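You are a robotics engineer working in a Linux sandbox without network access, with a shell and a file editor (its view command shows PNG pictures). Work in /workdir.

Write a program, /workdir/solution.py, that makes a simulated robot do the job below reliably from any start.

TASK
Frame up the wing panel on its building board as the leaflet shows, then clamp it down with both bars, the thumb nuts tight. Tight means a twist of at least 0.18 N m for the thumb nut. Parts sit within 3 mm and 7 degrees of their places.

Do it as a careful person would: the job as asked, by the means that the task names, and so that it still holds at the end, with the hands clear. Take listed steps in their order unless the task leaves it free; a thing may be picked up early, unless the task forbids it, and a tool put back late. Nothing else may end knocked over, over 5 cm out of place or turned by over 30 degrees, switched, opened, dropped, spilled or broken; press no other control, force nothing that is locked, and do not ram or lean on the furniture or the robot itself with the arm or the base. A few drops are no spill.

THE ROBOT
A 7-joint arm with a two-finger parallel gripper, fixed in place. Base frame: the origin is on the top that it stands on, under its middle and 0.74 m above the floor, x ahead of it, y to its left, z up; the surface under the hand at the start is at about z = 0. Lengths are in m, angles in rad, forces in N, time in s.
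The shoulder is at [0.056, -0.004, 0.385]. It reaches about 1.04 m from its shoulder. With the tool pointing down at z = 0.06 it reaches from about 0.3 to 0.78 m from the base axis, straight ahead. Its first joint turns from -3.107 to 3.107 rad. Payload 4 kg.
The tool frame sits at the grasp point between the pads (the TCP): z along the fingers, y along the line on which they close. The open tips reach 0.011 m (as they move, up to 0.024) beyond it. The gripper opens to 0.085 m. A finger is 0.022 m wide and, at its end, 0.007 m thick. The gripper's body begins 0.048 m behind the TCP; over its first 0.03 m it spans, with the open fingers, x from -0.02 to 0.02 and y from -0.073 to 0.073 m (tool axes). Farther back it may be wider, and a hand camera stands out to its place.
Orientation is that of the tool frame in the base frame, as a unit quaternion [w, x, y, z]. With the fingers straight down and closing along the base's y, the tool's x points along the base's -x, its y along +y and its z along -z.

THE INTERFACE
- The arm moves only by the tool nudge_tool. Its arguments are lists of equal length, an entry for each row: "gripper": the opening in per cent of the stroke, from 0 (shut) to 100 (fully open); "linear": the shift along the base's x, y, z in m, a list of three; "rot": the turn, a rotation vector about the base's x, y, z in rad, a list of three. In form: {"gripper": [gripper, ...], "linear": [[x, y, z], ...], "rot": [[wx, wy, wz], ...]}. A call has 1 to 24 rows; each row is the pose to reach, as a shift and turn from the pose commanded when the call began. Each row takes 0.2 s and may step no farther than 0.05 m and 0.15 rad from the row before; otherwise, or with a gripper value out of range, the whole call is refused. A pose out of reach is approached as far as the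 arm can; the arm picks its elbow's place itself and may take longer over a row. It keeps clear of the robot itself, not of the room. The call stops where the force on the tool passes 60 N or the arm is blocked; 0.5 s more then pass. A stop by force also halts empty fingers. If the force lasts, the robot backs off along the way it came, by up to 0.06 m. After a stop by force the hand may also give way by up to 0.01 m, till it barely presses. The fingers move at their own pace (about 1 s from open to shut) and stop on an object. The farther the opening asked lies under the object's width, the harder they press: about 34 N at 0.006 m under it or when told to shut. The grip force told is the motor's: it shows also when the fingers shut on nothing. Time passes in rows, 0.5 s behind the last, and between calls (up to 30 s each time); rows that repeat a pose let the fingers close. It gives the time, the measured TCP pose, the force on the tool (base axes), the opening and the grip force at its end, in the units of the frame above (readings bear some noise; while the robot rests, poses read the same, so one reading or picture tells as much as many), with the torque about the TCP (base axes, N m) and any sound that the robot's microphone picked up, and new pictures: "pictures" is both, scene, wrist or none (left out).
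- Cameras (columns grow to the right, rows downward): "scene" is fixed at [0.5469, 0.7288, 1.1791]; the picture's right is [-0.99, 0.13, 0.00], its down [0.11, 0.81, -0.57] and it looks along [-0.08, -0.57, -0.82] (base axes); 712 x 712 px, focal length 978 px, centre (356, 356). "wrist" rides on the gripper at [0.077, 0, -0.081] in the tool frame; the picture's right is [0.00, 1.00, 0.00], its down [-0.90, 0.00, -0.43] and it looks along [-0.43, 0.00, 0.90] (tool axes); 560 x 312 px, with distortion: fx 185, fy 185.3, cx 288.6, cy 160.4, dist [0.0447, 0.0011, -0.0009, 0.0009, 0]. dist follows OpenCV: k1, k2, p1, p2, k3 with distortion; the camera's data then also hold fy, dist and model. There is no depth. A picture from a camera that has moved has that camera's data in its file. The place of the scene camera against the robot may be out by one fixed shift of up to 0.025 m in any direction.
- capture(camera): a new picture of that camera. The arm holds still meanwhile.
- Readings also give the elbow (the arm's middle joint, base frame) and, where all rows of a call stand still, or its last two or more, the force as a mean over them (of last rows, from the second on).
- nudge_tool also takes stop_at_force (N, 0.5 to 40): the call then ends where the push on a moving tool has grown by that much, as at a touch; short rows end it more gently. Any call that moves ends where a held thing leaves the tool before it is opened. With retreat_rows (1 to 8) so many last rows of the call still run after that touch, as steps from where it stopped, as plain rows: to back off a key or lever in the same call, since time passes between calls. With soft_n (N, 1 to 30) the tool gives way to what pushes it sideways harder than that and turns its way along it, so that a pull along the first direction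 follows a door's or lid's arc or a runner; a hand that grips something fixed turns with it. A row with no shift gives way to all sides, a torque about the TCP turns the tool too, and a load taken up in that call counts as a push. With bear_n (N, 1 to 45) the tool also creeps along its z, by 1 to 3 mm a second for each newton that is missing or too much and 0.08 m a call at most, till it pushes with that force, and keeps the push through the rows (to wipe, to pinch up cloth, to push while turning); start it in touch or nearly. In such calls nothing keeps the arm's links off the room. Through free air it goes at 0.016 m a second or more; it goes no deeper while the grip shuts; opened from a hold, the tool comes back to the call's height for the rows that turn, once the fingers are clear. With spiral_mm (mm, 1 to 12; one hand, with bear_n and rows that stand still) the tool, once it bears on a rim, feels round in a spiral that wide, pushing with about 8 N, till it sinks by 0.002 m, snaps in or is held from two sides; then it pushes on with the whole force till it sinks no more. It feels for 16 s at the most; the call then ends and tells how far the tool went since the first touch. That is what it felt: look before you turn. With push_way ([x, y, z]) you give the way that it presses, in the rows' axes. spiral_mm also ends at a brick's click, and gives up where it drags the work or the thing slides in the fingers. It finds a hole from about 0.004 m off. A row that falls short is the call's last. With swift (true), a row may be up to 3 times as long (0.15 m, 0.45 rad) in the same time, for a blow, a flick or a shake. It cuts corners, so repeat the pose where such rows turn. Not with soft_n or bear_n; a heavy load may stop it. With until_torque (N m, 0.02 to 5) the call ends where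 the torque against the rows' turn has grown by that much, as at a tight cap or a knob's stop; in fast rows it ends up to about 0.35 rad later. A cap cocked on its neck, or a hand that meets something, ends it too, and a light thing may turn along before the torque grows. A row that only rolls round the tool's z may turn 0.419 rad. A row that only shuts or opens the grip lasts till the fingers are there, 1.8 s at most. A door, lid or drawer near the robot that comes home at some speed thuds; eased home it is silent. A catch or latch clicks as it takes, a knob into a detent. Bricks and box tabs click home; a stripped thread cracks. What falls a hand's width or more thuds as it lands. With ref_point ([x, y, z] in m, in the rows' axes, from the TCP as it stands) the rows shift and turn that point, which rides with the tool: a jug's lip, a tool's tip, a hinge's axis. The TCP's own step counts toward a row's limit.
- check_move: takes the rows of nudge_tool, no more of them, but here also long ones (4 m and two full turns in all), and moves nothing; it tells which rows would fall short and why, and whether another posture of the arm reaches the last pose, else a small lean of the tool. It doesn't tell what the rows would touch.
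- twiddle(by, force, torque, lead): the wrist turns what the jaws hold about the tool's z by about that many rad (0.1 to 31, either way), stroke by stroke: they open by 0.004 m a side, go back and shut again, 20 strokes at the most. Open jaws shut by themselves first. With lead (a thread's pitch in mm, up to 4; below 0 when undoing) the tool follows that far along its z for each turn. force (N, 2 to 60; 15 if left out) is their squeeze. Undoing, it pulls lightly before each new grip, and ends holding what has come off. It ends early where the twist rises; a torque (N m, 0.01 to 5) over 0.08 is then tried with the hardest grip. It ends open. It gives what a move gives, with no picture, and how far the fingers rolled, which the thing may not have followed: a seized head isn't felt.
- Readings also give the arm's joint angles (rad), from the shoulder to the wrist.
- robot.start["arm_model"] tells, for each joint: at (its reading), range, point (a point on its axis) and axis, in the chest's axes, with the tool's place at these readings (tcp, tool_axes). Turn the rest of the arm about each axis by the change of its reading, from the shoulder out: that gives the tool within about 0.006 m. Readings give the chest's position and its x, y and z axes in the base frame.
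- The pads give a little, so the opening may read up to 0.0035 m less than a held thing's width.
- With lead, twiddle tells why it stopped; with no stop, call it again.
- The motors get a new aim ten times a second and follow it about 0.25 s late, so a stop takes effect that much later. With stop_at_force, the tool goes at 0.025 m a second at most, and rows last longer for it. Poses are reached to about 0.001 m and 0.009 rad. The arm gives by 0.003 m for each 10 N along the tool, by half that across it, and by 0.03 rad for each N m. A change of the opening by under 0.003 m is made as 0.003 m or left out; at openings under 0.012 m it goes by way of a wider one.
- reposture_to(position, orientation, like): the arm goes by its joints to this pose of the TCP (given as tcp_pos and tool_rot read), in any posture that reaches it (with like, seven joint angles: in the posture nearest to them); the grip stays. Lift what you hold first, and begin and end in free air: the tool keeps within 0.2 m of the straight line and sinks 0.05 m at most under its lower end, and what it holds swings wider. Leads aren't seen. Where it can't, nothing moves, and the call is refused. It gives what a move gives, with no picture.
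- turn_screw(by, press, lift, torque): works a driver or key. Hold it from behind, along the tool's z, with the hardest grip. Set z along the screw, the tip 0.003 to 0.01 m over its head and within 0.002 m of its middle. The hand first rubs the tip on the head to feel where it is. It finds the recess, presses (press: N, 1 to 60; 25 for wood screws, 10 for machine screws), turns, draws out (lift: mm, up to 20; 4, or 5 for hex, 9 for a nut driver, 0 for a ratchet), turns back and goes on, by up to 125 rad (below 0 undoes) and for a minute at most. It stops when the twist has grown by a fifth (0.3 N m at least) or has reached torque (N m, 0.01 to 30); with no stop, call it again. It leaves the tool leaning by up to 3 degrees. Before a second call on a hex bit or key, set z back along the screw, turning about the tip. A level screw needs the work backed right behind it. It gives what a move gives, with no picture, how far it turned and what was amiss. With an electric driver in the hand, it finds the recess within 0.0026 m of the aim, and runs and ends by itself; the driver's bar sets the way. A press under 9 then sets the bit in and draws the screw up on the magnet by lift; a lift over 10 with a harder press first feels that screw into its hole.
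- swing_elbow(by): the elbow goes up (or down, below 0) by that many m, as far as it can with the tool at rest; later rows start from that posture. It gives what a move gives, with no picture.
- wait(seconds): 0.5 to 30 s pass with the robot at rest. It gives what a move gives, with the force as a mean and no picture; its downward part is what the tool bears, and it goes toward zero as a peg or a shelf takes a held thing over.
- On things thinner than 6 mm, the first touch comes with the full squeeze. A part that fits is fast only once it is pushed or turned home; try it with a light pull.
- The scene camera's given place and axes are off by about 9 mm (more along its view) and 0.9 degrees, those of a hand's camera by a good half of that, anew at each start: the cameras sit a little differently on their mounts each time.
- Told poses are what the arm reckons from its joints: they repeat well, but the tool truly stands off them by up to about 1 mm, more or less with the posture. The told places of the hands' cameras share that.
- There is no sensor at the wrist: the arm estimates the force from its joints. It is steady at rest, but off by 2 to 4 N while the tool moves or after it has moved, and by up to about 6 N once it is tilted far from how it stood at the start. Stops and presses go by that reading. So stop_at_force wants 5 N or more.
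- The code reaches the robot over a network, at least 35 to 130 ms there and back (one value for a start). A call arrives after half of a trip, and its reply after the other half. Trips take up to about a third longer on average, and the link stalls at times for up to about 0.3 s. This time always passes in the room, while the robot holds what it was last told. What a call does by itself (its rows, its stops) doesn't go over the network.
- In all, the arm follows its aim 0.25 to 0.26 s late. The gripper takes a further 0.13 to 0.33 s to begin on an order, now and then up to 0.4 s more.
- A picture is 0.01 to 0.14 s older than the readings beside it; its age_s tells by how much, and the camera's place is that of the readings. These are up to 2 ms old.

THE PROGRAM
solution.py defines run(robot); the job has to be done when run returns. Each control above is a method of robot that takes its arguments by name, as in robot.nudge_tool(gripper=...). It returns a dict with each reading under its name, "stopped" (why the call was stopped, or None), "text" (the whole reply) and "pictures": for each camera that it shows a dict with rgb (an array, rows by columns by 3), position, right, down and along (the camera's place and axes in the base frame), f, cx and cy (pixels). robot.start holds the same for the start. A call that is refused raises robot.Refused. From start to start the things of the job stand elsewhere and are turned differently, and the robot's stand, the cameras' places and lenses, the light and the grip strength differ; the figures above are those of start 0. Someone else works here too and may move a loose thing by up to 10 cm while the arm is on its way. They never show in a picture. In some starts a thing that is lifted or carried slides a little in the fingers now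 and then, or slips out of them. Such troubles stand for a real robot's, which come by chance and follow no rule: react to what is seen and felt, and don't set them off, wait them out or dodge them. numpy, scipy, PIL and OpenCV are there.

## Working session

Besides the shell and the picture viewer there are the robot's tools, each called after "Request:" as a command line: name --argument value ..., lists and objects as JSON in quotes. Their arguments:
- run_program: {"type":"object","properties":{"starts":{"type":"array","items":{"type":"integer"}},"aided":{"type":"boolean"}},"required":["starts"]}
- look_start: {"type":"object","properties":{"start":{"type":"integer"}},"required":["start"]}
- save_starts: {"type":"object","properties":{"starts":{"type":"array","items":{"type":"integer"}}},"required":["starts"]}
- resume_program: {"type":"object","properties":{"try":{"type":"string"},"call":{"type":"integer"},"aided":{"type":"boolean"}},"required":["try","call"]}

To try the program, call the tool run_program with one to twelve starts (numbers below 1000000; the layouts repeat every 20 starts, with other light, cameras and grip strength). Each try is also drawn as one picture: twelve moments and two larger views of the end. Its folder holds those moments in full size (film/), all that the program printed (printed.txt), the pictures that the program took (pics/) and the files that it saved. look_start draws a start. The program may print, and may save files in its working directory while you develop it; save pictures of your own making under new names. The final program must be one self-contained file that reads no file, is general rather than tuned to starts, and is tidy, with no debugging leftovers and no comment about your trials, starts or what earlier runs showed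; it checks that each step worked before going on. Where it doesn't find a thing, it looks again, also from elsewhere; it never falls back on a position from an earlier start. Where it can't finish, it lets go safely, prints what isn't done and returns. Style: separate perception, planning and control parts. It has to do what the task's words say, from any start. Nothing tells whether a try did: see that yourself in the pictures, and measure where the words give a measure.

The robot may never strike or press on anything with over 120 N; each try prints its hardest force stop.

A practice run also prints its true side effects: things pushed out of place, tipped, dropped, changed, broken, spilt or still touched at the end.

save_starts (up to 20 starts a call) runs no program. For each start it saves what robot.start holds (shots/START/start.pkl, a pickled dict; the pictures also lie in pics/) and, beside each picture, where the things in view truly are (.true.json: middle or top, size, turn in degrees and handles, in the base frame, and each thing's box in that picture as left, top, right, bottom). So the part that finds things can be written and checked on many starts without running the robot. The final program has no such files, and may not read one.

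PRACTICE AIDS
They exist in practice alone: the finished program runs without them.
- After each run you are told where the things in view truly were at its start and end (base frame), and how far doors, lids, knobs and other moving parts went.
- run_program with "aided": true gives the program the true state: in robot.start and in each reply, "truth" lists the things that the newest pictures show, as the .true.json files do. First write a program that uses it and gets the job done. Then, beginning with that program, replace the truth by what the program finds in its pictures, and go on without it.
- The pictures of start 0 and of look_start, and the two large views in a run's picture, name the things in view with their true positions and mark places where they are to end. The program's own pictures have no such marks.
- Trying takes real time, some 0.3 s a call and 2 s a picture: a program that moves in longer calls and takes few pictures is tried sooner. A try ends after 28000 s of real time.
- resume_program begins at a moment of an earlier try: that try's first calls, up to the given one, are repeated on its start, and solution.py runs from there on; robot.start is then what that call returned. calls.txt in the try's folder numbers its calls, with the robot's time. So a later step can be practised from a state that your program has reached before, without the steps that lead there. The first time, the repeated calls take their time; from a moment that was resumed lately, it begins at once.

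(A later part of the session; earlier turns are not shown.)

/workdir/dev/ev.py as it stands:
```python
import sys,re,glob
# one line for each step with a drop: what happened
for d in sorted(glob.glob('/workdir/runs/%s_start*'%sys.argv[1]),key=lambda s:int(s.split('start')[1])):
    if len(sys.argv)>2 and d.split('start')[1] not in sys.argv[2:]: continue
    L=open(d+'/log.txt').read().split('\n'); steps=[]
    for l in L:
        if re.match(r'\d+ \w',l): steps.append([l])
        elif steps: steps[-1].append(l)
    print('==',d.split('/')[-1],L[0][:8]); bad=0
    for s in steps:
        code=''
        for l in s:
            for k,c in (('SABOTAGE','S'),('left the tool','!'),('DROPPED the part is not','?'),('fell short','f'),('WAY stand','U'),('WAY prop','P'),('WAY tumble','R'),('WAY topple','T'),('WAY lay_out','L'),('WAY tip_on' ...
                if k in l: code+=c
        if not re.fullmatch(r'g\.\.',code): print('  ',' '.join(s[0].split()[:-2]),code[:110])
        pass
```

Request:
run_program --starts '[1,2,4,17,20,23,25,28]' --aided true

```text
start 1: the program ran to its end; ended at 452 s after 216 calls; force stops 0; side effects: none; picture: runs/033_start1/film.png
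truly, at the start (base frame, m): leading edge strip middle [0.496, -0.086, 0.017], turned -135.0 degrees; main spar middle [0.501, -0.114, 0.02], turned -135.0 degrees; rear spar middle [0.517, -0.129, 0.018], turned -135.0 degrees; top stringer middle [0.544, -0.134, 0.016], turned -135.0 degrees; trailing edge strip middle [0.565, -0.155, 0.016], turned -135.0 degrees; root rib middle [0.627, 0.214, 0.018], turned -135.0 degrees; root rib middle [0.589, 0.176, 0.018], turned -135.0 degrees; wing rib middle [0.646, 0.233, 0.018], turned -135.0 degrees; wing rib middle [0.608, 0.195, 0.018], turned -135.0 degrees; wing rib middle [0.57, 0.157, 0.018], turned -135.0 degrees; wing rib middle [0.225, -0.188, 0.018], turned -135.0 degrees; wing rib middle [0.206, -0.207, 0.018], turned -135.0 degrees; wing rib middle [0.187, -0.226, 0.018], turned -135.0 degrees; wing rib middle [0.168, -0.246, 0.018], turned -135.0 degrees; wing rib middle [0.149, -0.265, 0.018], turned -135.0 degrees; wing tip block middle [0.311, -0.3, 0.017], turned -135.0 degrees
truly, at the end (base frame, m): leading edge strip middle [0.496, -0.086, 0.017], turned -135.0 degrees; main spar middle [0.501, -0.114, 0.02], turned -135.0 degrees; rear spar middle [0.517, -0.129, 0.018], turned -135.0 degrees; top stringer middle [0.544, -0.134, 0.016], turned -135.0 degrees; trailing edge strip middle [0.565, -0.155, 0.016], turned -135.0 degrees; root rib middle [0.627, 0.214, 0.018], turned -135.0 degrees; root rib middle [0.589, 0.176, 0.018], turned -135.0 degrees; wing rib middle [0.646, 0.233, 0.018], turned -135.0 degrees; wing rib middle [0.608, 0.195, 0.018], turned -135.0 degrees; wing rib middle [0.57, 0.157, 0.018], turned -135.0 degrees; wing rib middle [0.225, -0.188, 0.018], turned -135.0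 degrees; wing rib middle [0.206, -0.207, 0.018], turned -135.0 degrees; wing rib middle [0.187, -0.226, 0.018], turned -135.0 degrees; wing rib middle [0.168, -0.246, 0.018], turned -135.0 degrees; wing rib middle [0.149, -0.265, 0.018], turned -135.0 degrees; wing tip block middle [0.311, -0.3, 0.017], turned -135.0 degrees
GAVE UP 1 NoGrasp('the thumb nut cannot be taken from where it lies')

start 2: the program ran to its end; ended at 384 s after 211 calls; force stops 0; side effects: none; picture: runs/033_start2/film.png
truly, at the start (base frame, m): leading edge strip middle [0.567, -0.016, 0.017], turned -135.0 degrees; main spar middle [0.572, -0.043, 0.02], turned -135.0 degrees; rear spar middle [0.583, -0.064, 0.018], turned -135.0 degrees; top stringer middle [0.614, -0.063, 0.016], turned -135.0 degrees; trailing edge strip middle [0.636, -0.084, 0.016], turned -135.0 degrees; root rib middle [0.698, 0.285, 0.018], turned -135.0 degrees; root rib middle [0.66, 0.247, 0.018], turned -135.0 degrees; wing rib middle [0.717, 0.304, 0.018], turned -135.0 degrees; wing rib middle [0.679, 0.266, 0.018], turned -135.0 degrees; wing rib middle [0.641, 0.228, 0.018], turned -135.0 degrees; wing rib middle [0.296, -0.118, 0.018], turned -135.0 degrees; wing rib middle [0.277, -0.137, 0.018], turned -135.0 degrees; wing rib middle [0.258, -0.156, 0.018], turned -135.0 degrees; wing rib middle [0.238, -0.175, 0.018], turned -135.0 degrees; wing rib middle [0.219, -0.194, 0.018], turned -135.0 degrees; wing tip block middle [0.388, -0.224, 0.017], turned -139.0 degrees
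truly, at the end (base frame, m): leading edge strip middle [0.567, -0.016, 0.017], turned -135.0 degrees; main spar middle [0.572, -0.043, 0.02], turned -135.0 degrees; rear spar middle [0.583, -0.064, 0.018], turned -135.0 degrees; top stringer middle [0.614, -0.063, 0.016], turned -135.0 degrees; trailing edge strip middle [0.636, -0.084, 0.016], turned -135.0 degrees; root rib middle [0.698, 0.285, 0.018], turned -135.0 degrees; root rib middle [0.66, 0.247, 0.018], turned -135.0 degrees; wing rib middle [0.717, 0.304, 0.018], turned -135.0 degrees; wing rib middle [0.679, 0.266, 0.018], turned -135.0 degrees; wing rib middle [0.641, 0.228, 0.018], turned -135.0 degrees; wing rib middle [0.296, -0.118, 0.018], turned -135.0 degrees; wing rib middle [0.277, -0.137, 0.018], turned -135.0 degrees; wing rib middle [0.258, -0.156, 0.018], turned -135.0 degrees; wing rib middle [0.238, -0.175, 0.018], turned -135.0 degrees; wing rib middle [0.219, -0.194, 0.018], turned -135.0 degrees; wing tip block middle [0.388, -0.224, 0.017], turned -139.0 degrees

start 4: the program ran to its end; ended at 438 s after 210 calls; force stops 0; side effects: none; picture: runs/033_start4/film.png
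truly, at the start (base frame, m): leading edge strip middle [0.492, -0.091, 0.017], turned -135.0 degrees; main spar middle [0.501, -0.114, 0.02], turned -135.0 degrees; rear spar middle [0.517, -0.129, 0.018], turned -135.0 degrees; top stringer middle [0.544, -0.134, 0.016], turned -135.0 degrees; trailing edge strip middle [0.565, -0.155, 0.016], turned -135.0 degrees; root rib middle [0.627, 0.214, 0.018], turned -135.0 degrees; root rib middle [0.589, 0.176, 0.018], turned -135.0 degrees; wing rib middle [0.646, 0.233, 0.018], turned -135.0 degrees; wing rib middle [0.608, 0.195, 0.018], turned -135.0 degrees; wing rib middle [0.57, 0.157, 0.018], turned -135.0 degrees; wing rib middle [0.225, -0.188, 0.018], turned -135.0 degrees; wing rib middle [0.206, -0.207, 0.018], turned -135.0 degrees; wing rib middle [0.187, -0.226, 0.018], turned -135.0 degrees; wing rib middle [0.168, -0.246, 0.018], turned -135.0 degrees; wing rib middle [0.149, -0.265, 0.018], turned -135.0 degrees; wing tip block middle [0.312, -0.3, 0.017], turned -133.0 degrees
truly, at the end (base frame, m): leading edge strip middle [0.492, -0.091, 0.017], turned -135.0 degrees; main spar middle [0.501, -0.114, 0.02], turned -135.0 degrees; rear spar middle [0.517, -0.129, 0.018], turned -135.0 degrees; top stringer middle [0.544, -0.134, 0.016], turned -135.0 degrees; trailing edge strip middle [0.565, -0.155, 0.016], turned -135.0 degrees; root rib middle [0.627, 0.214, 0.018], turned -135.0 degrees; root rib middle [0.589, 0.176, 0.018], turned -135.0 degrees; wing rib middle [0.646, 0.233, 0.018], turned -135.0 degrees; wing rib middle [0.608, 0.195, 0.018], turned -135.0 degrees; wing rib middle [0.57, 0.157, 0.018], turned -135.0 degrees; wing rib middle [0.225, -0.188, 0.018], turned -135.0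 degrees; wing rib middle [0.206, -0.207, 0.018], turned -135.0 degrees; wing rib middle [0.187, -0.226, 0.018], turned -135.0 degrees; wing rib middle [0.168, -0.246, 0.018], turned -135.0 degrees; wing rib middle [0.149, -0.265, 0.018], turned -135.0 degrees; wing tip block middle [0.312, -0.3, 0.017], turned -133.0 degrees
GAVE UP 1 NoGrasp('the thumb nut cannot be taken from where it lies')

start 17: the program ran to its end; ended at 500 s after 234 calls; force stops 0; side effects: none; picture: runs/033_start17/film.png
truly, at the start (base frame, m): leading edge strip middle [0.581, 0.002, 0.017], turned -45.0 degrees; main spar middle [0.609, 0.007, 0.02], turned -45.0 degrees; rear spar middle [0.624, 0.022, 0.018], turned -45.0 degrees; top stringer middle [0.629, 0.049, 0.016], turned -45.0 degrees; trailing edge strip middle [0.65, 0.07, 0.016], turned -45.0 degrees; root rib middle [0.281, 0.133, 0.018], turned -45.0 degrees; root rib middle [0.319, 0.094, 0.018], turned -45.0 degrees; wing rib middle [0.262, 0.152, 0.018], turned -45.0 degrees; wing rib middle [0.3, 0.113, 0.018], turned -45.0 degrees; wing rib middle [0.338, 0.075, 0.018], turned -45.0 degrees; wing rib middle [0.683, -0.27, 0.018], turned -45.0 degrees; wing rib middle [0.702, -0.289, 0.018], turned -45.0 degrees; wing rib middle [0.722, -0.308, 0.018], turned -45.0 degrees; wing rib middle [0.741, -0.327, 0.018], turned -45.0 degrees; wing rib middle [0.76, -0.346, 0.018], turned -45.0 degrees; wing tip block middle [0.795, -0.184, 0.017], turned -45.0 degrees
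truly, at the end (base frame, m): leading edge strip middle [0.581, 0.002, 0.017], turned -45.0 degrees; main spar middle [0.609, 0.007, 0.02], turned -45.0 degrees; rear spar middle [0.624, 0.022, 0.018], turned -45.0 degrees; top stringer middle [0.629, 0.049, 0.016], turned -45.0 degrees; trailing edge strip middle [0.65, 0.07, 0.016], turned -45.0 degrees; root rib middle [0.281, 0.133, 0.018], turned -45.0 degrees; root rib middle [0.319, 0.094, 0.018], turned -45.0 degrees; wing rib middle [0.262, 0.152, 0.018], turned -45.0 degrees; wing rib middle [0.3, 0.113, 0.018], turned -45.0 degrees; wing rib middle [0.683, -0.27, 0.018], turned -45.0 degrees; wing rib middle [0.702, -0.289, 0.018], turned -45.0 degrees; wing rib middle [0.722, -0.308, 0.018], turned -45.0 degrees; wing rib middle [0.741, -0.327, 0.018], turned -45.0 degrees; wing rib middle [0.76, -0.346, 0.018], turned -45.0 degrees; wing tip block middle [0.795, -0.184, 0.017], turned -45.0 degrees; clamp bar middle [0.369, 0.207, 0.016], turned 45.0 degrees
GAVE UP 1 NoGrasp('the thumb nut cannot be taken from where it lies')

start 20: the program ran to its end; ended at 775 s after 563 calls; force stops 0; side effects: none; picture: runs/033_start20/film.png
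truly, at the start (base frame, m): leading edge strip middle [0.496, -0.086, 0.017], turned -135.0 degrees; main spar middle [0.501, -0.114, 0.02], turned -135.0 degrees; rear spar middle [0.517, -0.129, 0.018], turned -135.0 degrees; top stringer middle [0.544, -0.134, 0.016], turned -135.0 degrees; trailing edge strip middle [0.565, -0.155, 0.016], turned -135.0 degrees; root rib middle [0.627, 0.214, 0.018], turned -135.0 degrees; root rib middle [0.589, 0.176, 0.018], turned -135.0 degrees; wing rib middle [0.646, 0.233, 0.018], turned -135.0 degrees; wing rib middle [0.608, 0.195, 0.018], turned -135.0 degrees; wing rib middle [0.57, 0.157, 0.018], turned -135.0 degrees; wing rib middle [0.225, -0.188, 0.018], turned -135.0 degrees; wing rib middle [0.206, -0.207, 0.018], turned -135.0 degrees; wing rib middle [0.187, -0.226, 0.018], turned -135.0 degrees; wing rib middle [0.168, -0.246, 0.018], turned -135.0 degrees; wing rib middle [0.149, -0.265, 0.018], turned -135.0 degrees; wing tip block middle [0.311, -0.3, 0.017], turned -135.0 degrees
truly, at the end (base frame, m): leading edge strip middle [0.496, -0.086, 0.017], turned -135.0 degrees; main spar middle [0.366, 0.022, 0.028], turned -136.0 degrees; rear spar middle [0.402, -0.013, 0.026], turned -136.0 degrees; top stringer middle [0.544, -0.134, 0.016], turned -135.0 degrees; trailing edge strip middle [0.565, -0.155, 0.016], turned -135.0 degrees; root rib middle [0.627, 0.214, 0.018], turned -135.0 degrees; root rib middle [0.589, 0.176, 0.018], turned -135.0 degrees; wing rib middle [0.646, 0.233, 0.018], turned -135.0 degrees; wing rib middle [0.608, 0.195, 0.018], turned -135.0 degrees; wing rib middle [0.458, 0.081, 0.034], turned -135.0 degrees; wing rib middle [0.294, -0.076, 0.027], turned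 -135.0 degrees; wing rib middle [0.266, -0.103, 0.026], turned -135.0 degrees; wing rib middle [0.187, -0.226, 0.018], turned -135.0 degrees; wing rib middle [0.168, -0.246, 0.018], turned -135.0 degrees; wing rib middle [0.149, -0.265, 0.018], turned -135.0 degrees; wing tip block middle [0.252, -0.125, 0.031], turned -135.0 degrees
GAVE UP 15 Trouble('the tip block would not go home')

start 23: the program ran to its end; ended at 481 s after 306 calls; force stops 0; side effects: none; picture: runs/033_start23/film.png
truly, at the start (base frame, m): leading edge strip middle [0.412, 0.19, 0.017], turned -90.0 degrees; main spar middle [0.435, 0.174, 0.02], turned -90.0 degrees; rear spar middle [0.457, 0.174, 0.018], turned -90.0 degrees; top stringer middle [0.479, 0.19, 0.016], turned -90.0 degrees; trailing edge strip middle [0.509, 0.19, 0.016], turned -90.0 degrees; root rib middle [0.292, 0.495, 0.018], turned -90.0 degrees; root rib middle [0.292, 0.441, 0.018], turned -90.0 degrees; wing rib middle [0.292, 0.522, 0.018], turned -90.0 degrees; wing rib middle [0.292, 0.468, 0.018], turned -90.0 degrees; wing rib middle [0.292, 0.414, 0.018], turned -90.0 degrees; wing rib middle [0.292, -0.074, 0.018], turned -90.0 degrees; wing rib middle [0.292, -0.101, 0.018], turned -90.0 degrees; wing rib middle [0.292, -0.128, 0.018], turned -90.0 degrees; wing rib middle [0.292, -0.155, 0.018], turned -90.0 degrees; wing rib middle [0.292, -0.182, 0.018], turned -90.0 degrees; wing tip block middle [0.431, -0.102, 0.017], turned -90.0 degrees
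truly, at the end (base frame, m): leading edge strip middle [0.412, 0.19, 0.017], turned -90.0 degrees; main spar middle [0.244, 0.188, 0.029], turned -91.0 degrees; rear spar middle [0.294, 0.188, 0.026], turned -91.0 degrees; top stringer middle [0.479, 0.19, 0.016], turned -90.0 degrees; trailing edge strip middle [0.509, 0.19, 0.016], turned -90.0 degrees; root rib middle [0.292, 0.495, 0.018], turned -90.0 degrees; root rib middle [0.292, 0.441, 0.018], turned -90.0 degrees; wing rib middle [0.292, 0.522, 0.018], turned -90.0 degrees; wing rib middle [0.292, 0.468, 0.018], turned -90.0 degrees; wing rib middle [0.267, 0.296, 0.035], turned -86.0 degrees; wing rib middle [0.262, 0.066, 0.028], turned -90.0 degrees; wing rib middle [0.261, 0.029, 0.027], turned -90.0 degrees; wing rib middle [0.292, -0.128, 0.018], turned -90.0 degrees; wing rib middle [0.292, -0.155, 0.018], turned -90.0 degrees; wing rib middle [0.292, -0.182, 0.018], turned -90.0 degrees; wing tip block middle [0.263, 0.004, 0.026], turned -90.0 degrees
GAVE UP 15 Trouble('no tip block was found')

start 25: the program ran to its end; ended at 417 s after 269 calls; force stops 0; side effects: none; picture: runs/033_start25/film.png
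truly, at the start (base frame, m): leading edge strip middle [0.532, -0.051, 0.017], turned -135.0 degrees; main spar middle [0.537, -0.078, 0.02], turned -135.0 degrees; rear spar middle [0.552, -0.094, 0.018], turned -135.0 degrees; top stringer middle [0.579, -0.098, 0.016], turned -135.0 degrees; trailing edge strip middle [0.6, -0.12, 0.016], turned -135.0 degrees; root rib middle [0.663, 0.249, 0.018], turned -135.0 degrees; root rib middle [0.625, 0.211, 0.018], turned -135.0 degrees; wing rib middle [0.682, 0.269, 0.018], turned -135.0 degrees; wing rib middle [0.644, 0.23, 0.018], turned -135.0 degrees; wing rib middle [0.605, 0.192, 0.018], turned -135.0 degrees; wing rib middle [0.26, -0.153, 0.018], turned -135.0 degrees; wing rib middle [0.241, -0.172, 0.018], turned -135.0 degrees; wing rib middle [0.222, -0.191, 0.018], turned -135.0 degrees; wing rib middle [0.203, -0.21, 0.018], turned -135.0 degrees; wing rib middle [0.184, -0.229, 0.018], turned -135.0 degrees; wing tip block middle [0.334, -0.277, 0.017], turned -135.0 degrees
truly, at the end (base frame, m): leading edge strip middle [0.532, -0.051, 0.017], turned -135.0 degrees; main spar middle [0.4, 0.059, 0.026], turned -135.0 degrees; rear spar middle [0.435, 0.023, 0.024], turned -135.0 degrees; top stringer middle [0.579, -0.098, 0.016], turned -135.0 degrees; trailing edge strip middle [0.6, -0.12, 0.016], turned -135.0 degrees; root rib middle [0.663, 0.249, 0.018], turned -135.0 degrees; root rib middle [0.625, 0.211, 0.018], turned -135.0 degrees; wing rib middle [0.682, 0.269, 0.018], turned -135.0 degrees; wing rib middle [0.644, 0.23, 0.018], turned -135.0 degrees; wing rib middle [0.49, 0.119, 0.028], turned -136.0 degrees; wing rib middle [0.329, -0.041, 0.028], turned -136.0 degrees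; wing rib middle [0.302, -0.068, 0.028], turned -136.0 degrees; wing rib middle [0.222, -0.191, 0.018], turned -135.0 degrees; wing rib middle [0.203, -0.21, 0.018], turned -135.0 degrees; wing rib middle [0.184, -0.229, 0.018], turned -135.0 degrees; wing tip block middle [0.286, -0.088, 0.027], turned -137.0 degrees
GAVE UP 15 Setback('the fingers did not shut on the part')

start 28: the program ran to its end; ended at 718 s after 534 calls; force stops 0; side effects: none; picture: runs/033_start28/film.png
truly, at the start (base frame, m): leading edge strip middle [0.412, 0.19, 0.017], turned -90.0 degrees; main spar middle [0.435, 0.174, 0.02], turned -90.0 degrees; rear spar middle [0.457, 0.174, 0.018], turned -90.0 degrees; top stringer middle [0.479, 0.19, 0.016], turned -90.0 degrees; trailing edge strip middle [0.509, 0.19, 0.016], turned -90.0 degrees; root rib middle [0.292, 0.495, 0.018], turned -90.0 degrees; root rib middle [0.292, 0.441, 0.018], turned -90.0 degrees; wing rib middle [0.292, 0.522, 0.018], turned -90.0 degrees; wing rib middle [0.292, 0.468, 0.018], turned -90.0 degrees; wing rib middle [0.292, 0.414, 0.018], turned -90.0 degrees; wing rib middle [0.292, -0.074, 0.018], turned -90.0 degrees; wing rib middle [0.292, -0.101, 0.018], turned -90.0 degrees; wing rib middle [0.292, -0.128, 0.018], turned -90.0 degrees; wing rib middle [0.292, -0.155, 0.018], turned -90.0 degrees; wing rib middle [0.292, -0.182, 0.018], turned -90.0 degrees; wing tip block middle [0.432, -0.093, 0.017], turned -90.0 degrees
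truly, at the end (base frame, m): leading edge strip middle [0.412, 0.19, 0.017], turned -90.0 degrees; main spar middle [0.248, 0.187, 0.029], turned -94.0 degrees; rear spar middle [0.299, 0.187, 0.026], turned -94.0 degrees; top stringer middle [0.479, 0.19, 0.016], turned -90.0 degrees; trailing edge strip middle [0.509, 0.19, 0.016], turned -90.0 degrees; root rib middle [0.292, 0.495, 0.018], turned -90.0 degrees; root rib middle [0.292, 0.441, 0.018], turned -90.0 degrees; wing rib middle [0.292, 0.522, 0.018], turned -90.0 degrees; wing rib middle [0.292, 0.468, 0.018], turned -90.0 degrees; wing rib middle [0.277, 0.294, 0.032], turned -90.0 degrees; wing rib middle [0.262, 0.066, 0.028], turned -90.0 degrees; wing rib middle [0.26, 0.028, 0.027], turned -90.0 degrees; wing rib middle [0.292, -0.128, 0.018], turned -90.0 degrees; wing rib middle [0.292, -0.155, 0.018], turned -90.0 degrees; wing rib middle [0.292, -0.182, 0.018], turned -90.0 degrees; wing tip block middle [0.259, -0.044, 0.015], turned -88.0 degrees
GAVE UP 15 Trouble('the tip block would not go home')
```

```bash
cd /workdir/dev; python ev.py 033; for n in 1 2 4 17; do echo == $n; grep -v "settled\|CLEARING" ../runs/033_start$n/log.txt | cut -c1-170; done
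```

```text
== 033_start1 found 20
   0 nut call 64 g..g..g..g..g..Eg..U
   1 nut call 191 g..g#
== 033_start2 found 20
   0 nut call 62 g..g..g.!Es
   1 nut call 134 g.!Lsg..Eg..U
== 033_start4 found 20
   0 nut call 66 g..g..g..Eg..Ug..Eg..U
   1 nut call 184 g..g#
== 033_start17 found 20
   0 nut call 59 g..Lg..g..g..g..g..Eg..U
   1 nut call 210 g..g#
== 033_start20 found 21
   15 tip block call 166 g.N.!!g.S.g..Ug..g.!g.wsg.wUg..Ug..g.wg..Ug..g..g..g..g..g..g..Ug..g..#
== 033_start23 found 20
   15 tip block call 163 g.S.#
== 033_start25 found 20
   15 tip block call 166 g.S.g..Ug.N.g..g..g.wU#
== 033_start28 found 20
   15 tip block call 169 g.!g.N.g.!g.Sg..Ug.!g..g.wg..g..g..g.!g.!Usg.wg..g.!sg.mUsg.wUg.mUg.wUs#
== 1
found 20 leaflet [282.0 186.0] board [-0.6 0.2 0.5 0.0 -0.0 0.0]
0 nut call 64 t 110.1
   grasp [254.0 308.5 6.2] [10.9 0.0 18.7 -1.1 0.8 40.0 36.5 0.0]
   fit take_aim #27 1.00 44 [-0.7 0.4 0.0 0.0 -0.0 -0.0] 
   touch [-0.4 0.8 -0.7] [-0.2 0.5 0.2]  call 69
   shut 25.7
   touch [-0.7 0.4 7.6] [-1.4 -1.0 -2.9] stop call 73
   ! reposture_to None 
   fit locate #30 0.76 102 [436.7 180.4 11.9 -13.8 89.2 13.8] stance 3 
   grasp [436.7 180.4 11.9] [-10.9 0.0 -17.7 17.6 15.1 -47.7 36.5 0.0]
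   fit take_aim #31 0.94 44 [0.0 -0.7 0.1 0.0 0.0 -0.0] 
   touch [-0.6 -0.1 -0.3] [0.1 -0.6 -1.6]  call 92
   shut 23.9
   touch [-0.4 0.8 10.7] [0.2 -0.2 0.1] stop call 96
   shut 23.9
   fit locate #34 0.81 92 [439.0 181.3 6.8 -0.0 -0.0 -72.2] stance 0 
   grasp [439.0 181.3 6.8] [-5.4 9.4 18.7 47.8 -29.6 26.9 36.5 0.0]
   fit take_aim #35 0.96 43 [0.1 0.4 -0.1 0.0 0.0 0.0] 
   touch [-0.4 -0.0 -0.4] [-0.3 -1.1 0.1]  call 113
   shut 25.7
   touch [-0.2 -0.2 8.2] [0.1 -0.6 -2.0] stop call 117
   fit locate #38 0.84 112 [441.7 177.4 12.0 12.7 -89.3 12.7] stance 1 
   grasp [441.7 177.4 12.0] [12.1 0.0 -16.6 16.2 -11.9 40.8 36.5 0.0]
   fit take_aim #39 0.74 28 [-0.1 -0.1 -0.1 -0.1 -0.0 0.0] 
   touch [-0.5 0.2 -0.1] [0.1 -1.4 0.2]  call 132
   shut 23.9
   touch [0.1 0.6 8.4] [-0.3 -2.0 -0.9] stop call 136
   shut 23.9
   fit locate #42 0.93 106 [440.9 179.9 6.4 -43.2 -174.7 -0.0] stance 2 
   UPSET 2
   grasp [440.9 179.9 6.4] [-5.4 9.4 -17.8 32.2 -21.3 33.8 36.5 0.0]
   fit take_aim #43 1.00 46 [-0.4 0.2 0.1 0.0 -0.0 0.0] 
   touch [0.8 -0.5 -0.4] [0.1 -0.9 0.5]  call 153
   shut 25.7
   touch [1.4 0.0 6.6] [0.6 -1.0 0.1] stop call 157
   WAY tip_on_edge
   fit locate #46 0.88 122 [474.4 145.6 12.1 -24.9 -87.5 -24.9] stance 1 
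   grasp [474.4 145.6 12.1] [10.9 0.0 18.7 -31.8 -26.4 -42.5 36.5 0.0]
   fit take_aim #47 0.93 41 [-0.0 -0.1 0.4 -0.2 -0.0 0.0] 
   touch [-0.0 0.3 0.6] [-1.3 -3.1 -2.5]  call 174
   shut 23.9
   touch [-0.2 0.3 8.3] [1.0 -0.7 0.1] stop call 178
   shut 23.9
   WAY stand_up
   fit locate #50 0.91 104 [439.7 181.9 6.6 -0.0 -0.0 -74.0] stance 0 
   END 0
1 nut call 191 t 394.6
   grasp [263.0 261.2 6.6] [0.0 -10.9 18.7 -1.2 0.8 40.0 36.5 0.0]
   fit take_aim #51 1.00 44 [-0.4 -0.2 -0.1 -0.0 -0.0 -0.0] 
   touch [0.3 -1.0 -0.8] [0.2 -0.9 -0.8]  call 200
   shut 23.9
   touch [0.7 0.0 8.3] [0.1 -0.8 0.1] stop call 205
   ! reposture_to None 
   fit locate #54 0.79 107 [-224.5 -169.1 12.1 65.6 -71.6 65.6] stance 1 
  File "solution.py", line 1939, in pick
    grasp, goal = arm.space.grasp(part, stance, self.lookout.others(part), goals, leeway)
                  ~~~~~~~~~~~~~~~^^^^^^^^^^^^^^^^^^^^^^^^^^^^^^^^^^^^^^^^^^^^^^^^^^^^^^^^
  File "solution.py", line 2216, in g
    r=f(*a,**k); after(r,*a,**k); return r
  File "solution.py", line 1410, in grasp
    raise NoGrasp(f"the {part.kind.name} cannot be taken from where it lies")
 GAVEUP NoGrasp('the thumb nut cannot be taken from where it lies')
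== 2
found 20 leaflet [278.0 200.0] board [0.2 0.3 0.5 -0.0 0.0 -0.0]
0 nut call 62 t 103.3
   grasp [411.9 5.2 6.4] [5.4 9.4 18.7 60.0 -34.6 20.0 36.5 0.0]
   fit take_aim #27 0.91 41 [-0.5 -0.7 0.0 0.0 -0.0 0.0] 
   touch [0.7 0.2 -0.4] [-0.3 -2.0 1.9]  call 70
   shut 25.7
   touch [0.1 1.1 7.5] [1.8 -1.9 0.4] stop call 74
   fit locate #30 0.79 106 [439.7 212.8 12.2 -11.6 -89.5 -11.6] stance 1 
   grasp [439.7 212.8 12.2] [10.4 -0.0 -18.0 165.3 13.3 50.8 36.5 0.0]
   fit take_aim #31 0.89 41 [-0.0 0.3 -0.4 -0.2 0.0 0.0] 
   touch [0.1 -0.5 -0.5] [-1.5 -2.0 -0.7]  call 90
   shut 23.9
   touch [-0.2 -0.0 8.3] [0.4 -2.3 1.8] stop call 94
   shut 23.9
   fit locate #34 0.96 111 [-119.4 -170.2 6.0 -9.5 -179.7 0.0] stance 2 
   UPSET 2
   grasp [-119.4 -170.2 6.0] [10.9 -0.0 -18.2 173.9 -4.2 -39.8 36.5 0.0]
   fit take_aim #35 0.87 40 [-1.0 -0.1 0.0 0.0 -0.0 0.0] 
   touch [0.1 0.2 0.3] [1.1 -1.4 1.1]  call 110
   shut 23.9
   ! nudge_tool stopped in row 17: the held thing left the tool; the commanded pose is now the measured one 
   DROPPED the part slipped out of the fingers call 112
   WAY tip_on_edge
   shut 0.0
   fit locate #38 0.35 23 [218.8 66.1 77.0 -5.7 17.7 -13.6] stance 0 
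   fit locate #44 0.92 70 [129.8 43.7 18.6 0.0 -0.0 -46.6] stance 0 
   SEARCH [129.8 43.7 18.6 0.0 -0.0 -46.6]
   END 0
1 nut call 134 t 246.9
   grasp [151.2 112.2 6.8] [-0.0 0.0 17.2 89.2 -0.0 -0.0 36.5 0.0]
   fit take_aim #45 0.71 17 [-0.1 -0.2 -0.0 0.0 0.0 -0.0] 
   touch [-0.3 -0.2 -0.7] [-0.8 -0.2 0.6]  call 138
   shut 23.9
   ! nudge_tool stopped in row 15: the held thing left the tool; the commanded pose is now the measured one 
   DROPPED the part slipped out of the fingers call 140
   WAY lay_out
   shut 0.0
   fit locate #48 0.00 0 [-99.2 -149.4 12.8 33.4 -85.4 33.4] stance 1 
   fit locate #54 0.69 43 [-35.6 -92.4 13.8 -87.5 135.9 31.6] stance 2 
   fit locate #60 0.81 50 [-35.3 -93.9 13.3 -99.5 112.2 38.9] stance 2 
   SEARCH [-35.3 -93.9 13.3 -99.5 112.2 38.9]
   UPSET 2
   grasp [-35.3 -93.9 13.3] [-10.9 0.0 -17.7 84.7 -1.6 4.4 36.5 0.0]
   fit take_aim #61 0.94 32 [1.2 -0.3 0.0 0.0 0.0 -0.0] 
   touch [0.4 0.2 0.0] [0.3 -0.5 0.9]  call 176
   shut 26.0
   touch [-0.0 -0.4 8.6] [-1.4 -2.9 0.0] stop call 180
   WAY tip_on_edge
   fit locate #64 0.85 114 [441.6 218.5 12.1 -12.1 -89.4 -12.1] stance 1 
   grasp [441.6 218.5 12.1] [11.4 0.0 18.4 -15.4 -12.6 -45.8 36.5 0.0]
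   fit take_aim #65 0.89 39 [-0.0 -0.2 0.2 0.2 0.0 -0.0] 
   touch [1.2 0.4 0.1] [1.7 -2.8 0.3]  call 196
   shut 23.9
   touch [0.8 0.1 8.0] [0.1 -3.5 2.2] stop call 201
   shut 23.9
   WAY stand_up
   fit locate #68 0.92 105 [-118.8 -169.9 6.5 0.0 0.0 173.3] stance 0 
   END 0
== 4
found 20 leaflet [292.0 238.0] board [-0.7 0.2 0.1 -0.0 0.0 0.0]
0 nut call 66 t 117.1
   grasp [285.5 278.9 6.8] [0.0 -10.9 18.7 2.7 -1.9 40.0 36.5 0.0]
   fit take_aim #27 1.00 44 [0.0 -0.0 -0.1 -0.0 -0.0 0.1] 
   touch [-0.3 0.4 0.3] [1.4 -0.2 0.7]  call 74
   shut 25.5
   touch [-0.1 0.1 8.5] [0.2 1.4 1.3] stop call 78
   fit locate #30 0.84 114 [441.5 183.3 12.2 -22.6 -87.9 -22.6] stance 1 
   grasp [441.5 183.3 12.2] [10.4 -0.0 -18.0 151.2 25.3 46.0 36.5 0.0]
   fit take_aim #31 1.00 44 [-0.0 -0.3 0.3 0.2 0.0 -0.0] 
   touch [-0.0 -0.2 -0.0] [-0.6 -0.2 2.3]  call 92
   shut 23.9
   touch [-0.2 -0.1 8.8] [-0.4 0.3 1.5] stop call 96
   shut 23.9
   fit locate #34 0.94 109 [439.7 180.1 6.4 -44.0 -174.5 0.0] stance 2 
   UPSET 2
   grasp [439.7 180.1 6.4] [-5.4 9.4 -17.8 31.7 -21.0 34.0 36.5 0.0]
   fit take_aim #35 0.98 45 [-0.7 0.5 0.1 -0.0 -0.0 0.0] 
   touch [-0.1 0.1 0.2] [0.5 -1.3 3.0]  call 110
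   shut 25.5
   touch [0.2 -0.3 7.9] [0.1 -0.8 0.6] stop call 114
   WAY tip_on_edge
   fit locate #38 0.90 123 [443.7 180.2 12.0 -112.5 26.6 112.5] stance 3 
   grasp [443.7 180.2 12.0] [-10.9 -0.0 18.7 -26.6 -22.4 -44.7 36.5 0.0]
   fit take_aim #39 0.93 41 [0.0 -0.1 0.1 -0.2 -0.0 -0.0] 
   touch [0.2 0.4 0.5] [1.8 0.6 -0.1]  call 130
   shut 23.9
   touch [-0.5 0.3 7.9] [0.6 1.6 1.7] stop call 135
   shut 23.9
   WAY stand_up
   fit locate #42 0.96 112 [439.6 180.6 6.5 -44.7 -174.4 0.0] stance 2 
   grasp [439.6 180.6 6.5] [-5.4 9.4 -17.7 31.2 -20.7 34.2 36.5 0.0]
   fit take_aim #43 0.98 45 [-0.9 0.7 0.1 -0.0 0.0 -0.1] 
   touch [0.9 0.1 0.4] [0.6 -0.3 1.9]  call 149
   shut 25.5
   touch [-0.2 0.6 7.4] [-0.8 -0.5 1.0] stop call 153
   WAY tip_on_edge
   fit locate #46 0.93 130 [441.6 180.6 12.2 112.7 -26.2 112.7] stance 1 
   grasp [441.6 180.6 12.2] [10.4 0.0 19.0 153.8 23.2 47.1 36.5 0.0]
   fit take_aim #47 1.00 44 [-0.0 -0.0 -0.0 -0.3 -0.0 0.0] 
   touch [0.3 0.2 -0.0] [1.2 -0.5 2.0]  call 167
   shut 23.9
   touch [0.4 -0.2 7.9] [0.5 0.8 -0.3] stop call 172
   shut 23.9
   WAY stand_up
   fit locate #50 0.82 94 [440.0 180.3 7.0 -0.0 0.0 -72.8] stance 0 
   END 0
1 nut call 184 t 374.8
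   grasp [326.0 182.4 11.9] [9.4 5.4 18.7 28.9 -19.4 35.0 36.5 0.0]
   fit take_aim #51 0.91 41 [-0.2 0.2 -0.0 0.0 -0.0 0.0] 
   touch [-0.1 0.2 0.3] [2.4 -0.1 0.8]  call 191
   shut 25.5
   touch [-0.6 0.4 7.7] [0.3 -0.1 -1.5] stop call 195
   ! reposture_to None 
   fit locate #54 0.87 118 [-229.1 -168.8 12.3 64.4 -72.3 64.4] stance 1 
  File "solution.py", line 1939, in pick
    grasp, goal = arm.space.grasp(part, stance, self.lookout.others(part), goals, leeway)
                  ~~~~~~~~~~~~~~~^^^^^^^^^^^^^^^^^^^^^^^^^^^^^^^^^^^^^^^^^^^^^^^^^^^^^^^^
  File "solution.py", line 2216, in g
    r=f(*a,**k); after(r,*a,**k); return r
  File "solution.py", line 1410, in grasp
    raise NoGrasp(f"the {part.kind.name} cannot be taken from where it lies")
 GAVEUP NoGrasp('the thumb nut cannot be taken from where it lies')
== 17
found 20 leaflet [284.0 192.0] board [0.1 -0.8 0.5 -0.0 0.0 -0.0]
0 nut call 59 t 100.1
   grasp [329.2 302.3 5.5] [-8.0 -4.6 19.4 30.6 16.6 -28.0 36.5 0.0]
   fit take_aim #27 1.00 32 [-0.3 -0.4 0.0 0.0 -0.0 -0.0] 
   touch [0.5 -0.6 -0.1] [1.8 -0.8 1.7]  call 64
   shut 24.0
   touch [0.3 -0.1 7.0] [1.7 0.3 0.1] stop call 69
   WAY lay_out
   fit locate #30 0.92 105 [54.9 -136.5 6.6 -0.0 -0.0 -122.8] stance 0 
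   grasp [54.9 -136.5 6.6] [-5.4 9.4 18.7 -2.8 1.9 40.0 36.5 0.0]
   fit take_aim #31 0.91 41 [0.0 -0.5 -0.0 0.0 0.0 -0.1] 
   touch [-0.1 -0.5 -0.3] [-0.2 0.1 -2.0]  call 82
   shut 24.0
   touch [0.1 -0.1 7.6] [-0.4 0.0 3.7] stop call 86
   fit locate #34 0.78 104 [55.3 -172.9 11.8 -74.4 65.9 74.4] stance 3 
   grasp [55.3 -172.9 11.8] [-10.4 0.0 -18.0 97.0 52.1 6.4 36.5 0.0]
   fit take_aim #35 0.93 42 [0.0 0.1 0.3 -0.1 -0.0 -0.0] 
   touch [0.1 0.3 -0.1] [-2.4 0.9 3.0]  call 101
   shut 24.0
   touch [0.1 -0.0 11.0] [-0.2 2.3 3.3] stop call 106
   shut 24.0
   ! reposture_to None 
   fit locate #38 0.93 106 [54.8 -134.7 6.8 0.0 0.0 -119.1] stance 0 
   grasp [54.8 -134.7 6.8] [-5.4 9.4 18.7 0.9 -0.6 40.0 36.5 0.0]
   fit take_aim #39 0.91 41 [0.2 -0.2 -0.0 0.0 0.0 -0.1] 
   touch [-0.9 -0.1 -0.5] [-0.8 0.0 -1.7]  call 124
   shut 25.1
   touch [-0.2 -0.6 8.5] [-3.3 0.3 4.3] stop call 128
   fit locate #42 0.84 112 [54.7 -170.2 12.1 73.6 -66.4 73.6] stance 1 
   grasp [54.7 -170.2 12.1] [11.8 -0.0 -21.3 -84.2 -44.8 -4.6 36.5 10.0]
   fit take_aim #43 0.92 44 [-0.0 -0.0 -0.0 0.0 0.0 0.0] 
   touch [-0.4 -0.2 -0.5] [0.8 1.3 -0.3]  call 146
   shut 24.0
   touch [1.0 -0.3 7.4] [-0.4 0.2 2.2] stop call 150
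   shut 24.0
   fit locate #46 0.92 109 [55.2 -133.8 6.0 86.0 -158.1 0.0] stance 2 
   UPSET 2
   grasp [55.2 -133.8 6.0] [-5.9 -10.2 -21.3 -2.9 2.3 44.9 36.5 10.0]
   fit take_aim #47 0.89 41 [0.6 0.5 0.0 0.0 -0.0 0.1] 
   touch [-0.3 -0.2 -0.6] [-0.7 -0.3 -1.8]  call 170
   shut 24.8
   touch [-0.2 0.5 7.5] [-0.3 1.1 1.3] stop call 174
   WAY tip_on_edge
   fit locate #50 0.91 120 [53.4 -170.1 12.0 73.5 -66.4 73.5] stance 1 
   grasp [53.4 -170.1 12.0] [10.4 0.0 19.0 95.8 52.2 5.3 36.5 0.0]
   fit take_aim #51 0.98 43 [-0.0 0.1 -0.1 0.2 0.0 0.0] 
   touch [-0.1 0.2 0.2] [-0.8 -0.3 1.3]  call 195
   shut 24.0
   touch [-0.4 0.5 7.7] [-0.7 -1.3 -0.1] stop call 200
   shut 24.0
   WAY stand_up
   fit locate #54 0.92 105 [54.5 -134.5 6.7 0.0 0.0 -122.5] stance 0 
   END 0
1 nut call 210 t 443.6
   grasp [440.0 -7.3 6.4] [-10.8 -6.2 17.1 30.3 25.3 -43.1 36.5 0.0]
   fit take_aim #55 1.00 38 [0.8 0.5 -0.0 0.0 -0.0 0.0] 
   touch [-0.1 0.2 -0.2] [1.4 1.6 1.6]  call 215
   shut 25.1
   touch [0.6 -0.5 7.9] [-0.4 -2.1 3.0] stop call 220
   fit locate #58 0.94 118 [124.9 -170.2 12.0 40.1 -83.4 40.1] stance 1 
  File "solution.py", line 1939, in pick
    grasp, goal = arm.space.grasp(part, stance, self.lookout.others(part), goals, leeway)
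                  ~~~~~~~~~~~~~~~^^^^^^^^^^^^^^^^^^^^^^^^^^^^^^^^^^^^^^^^^^^^^^^^^^^^^^^^
  File "solution.py", line 2216, in g
    r=f(*a,**k); after(r,*a,**k); return r
  File "solution.py", line 1410, in grasp
    raise NoGrasp(f"the {part.kind.name} cannot be taken from where it lies")
 GAVEUP NoGrasp('the thumb nut cannot be taken from where it lies')
```

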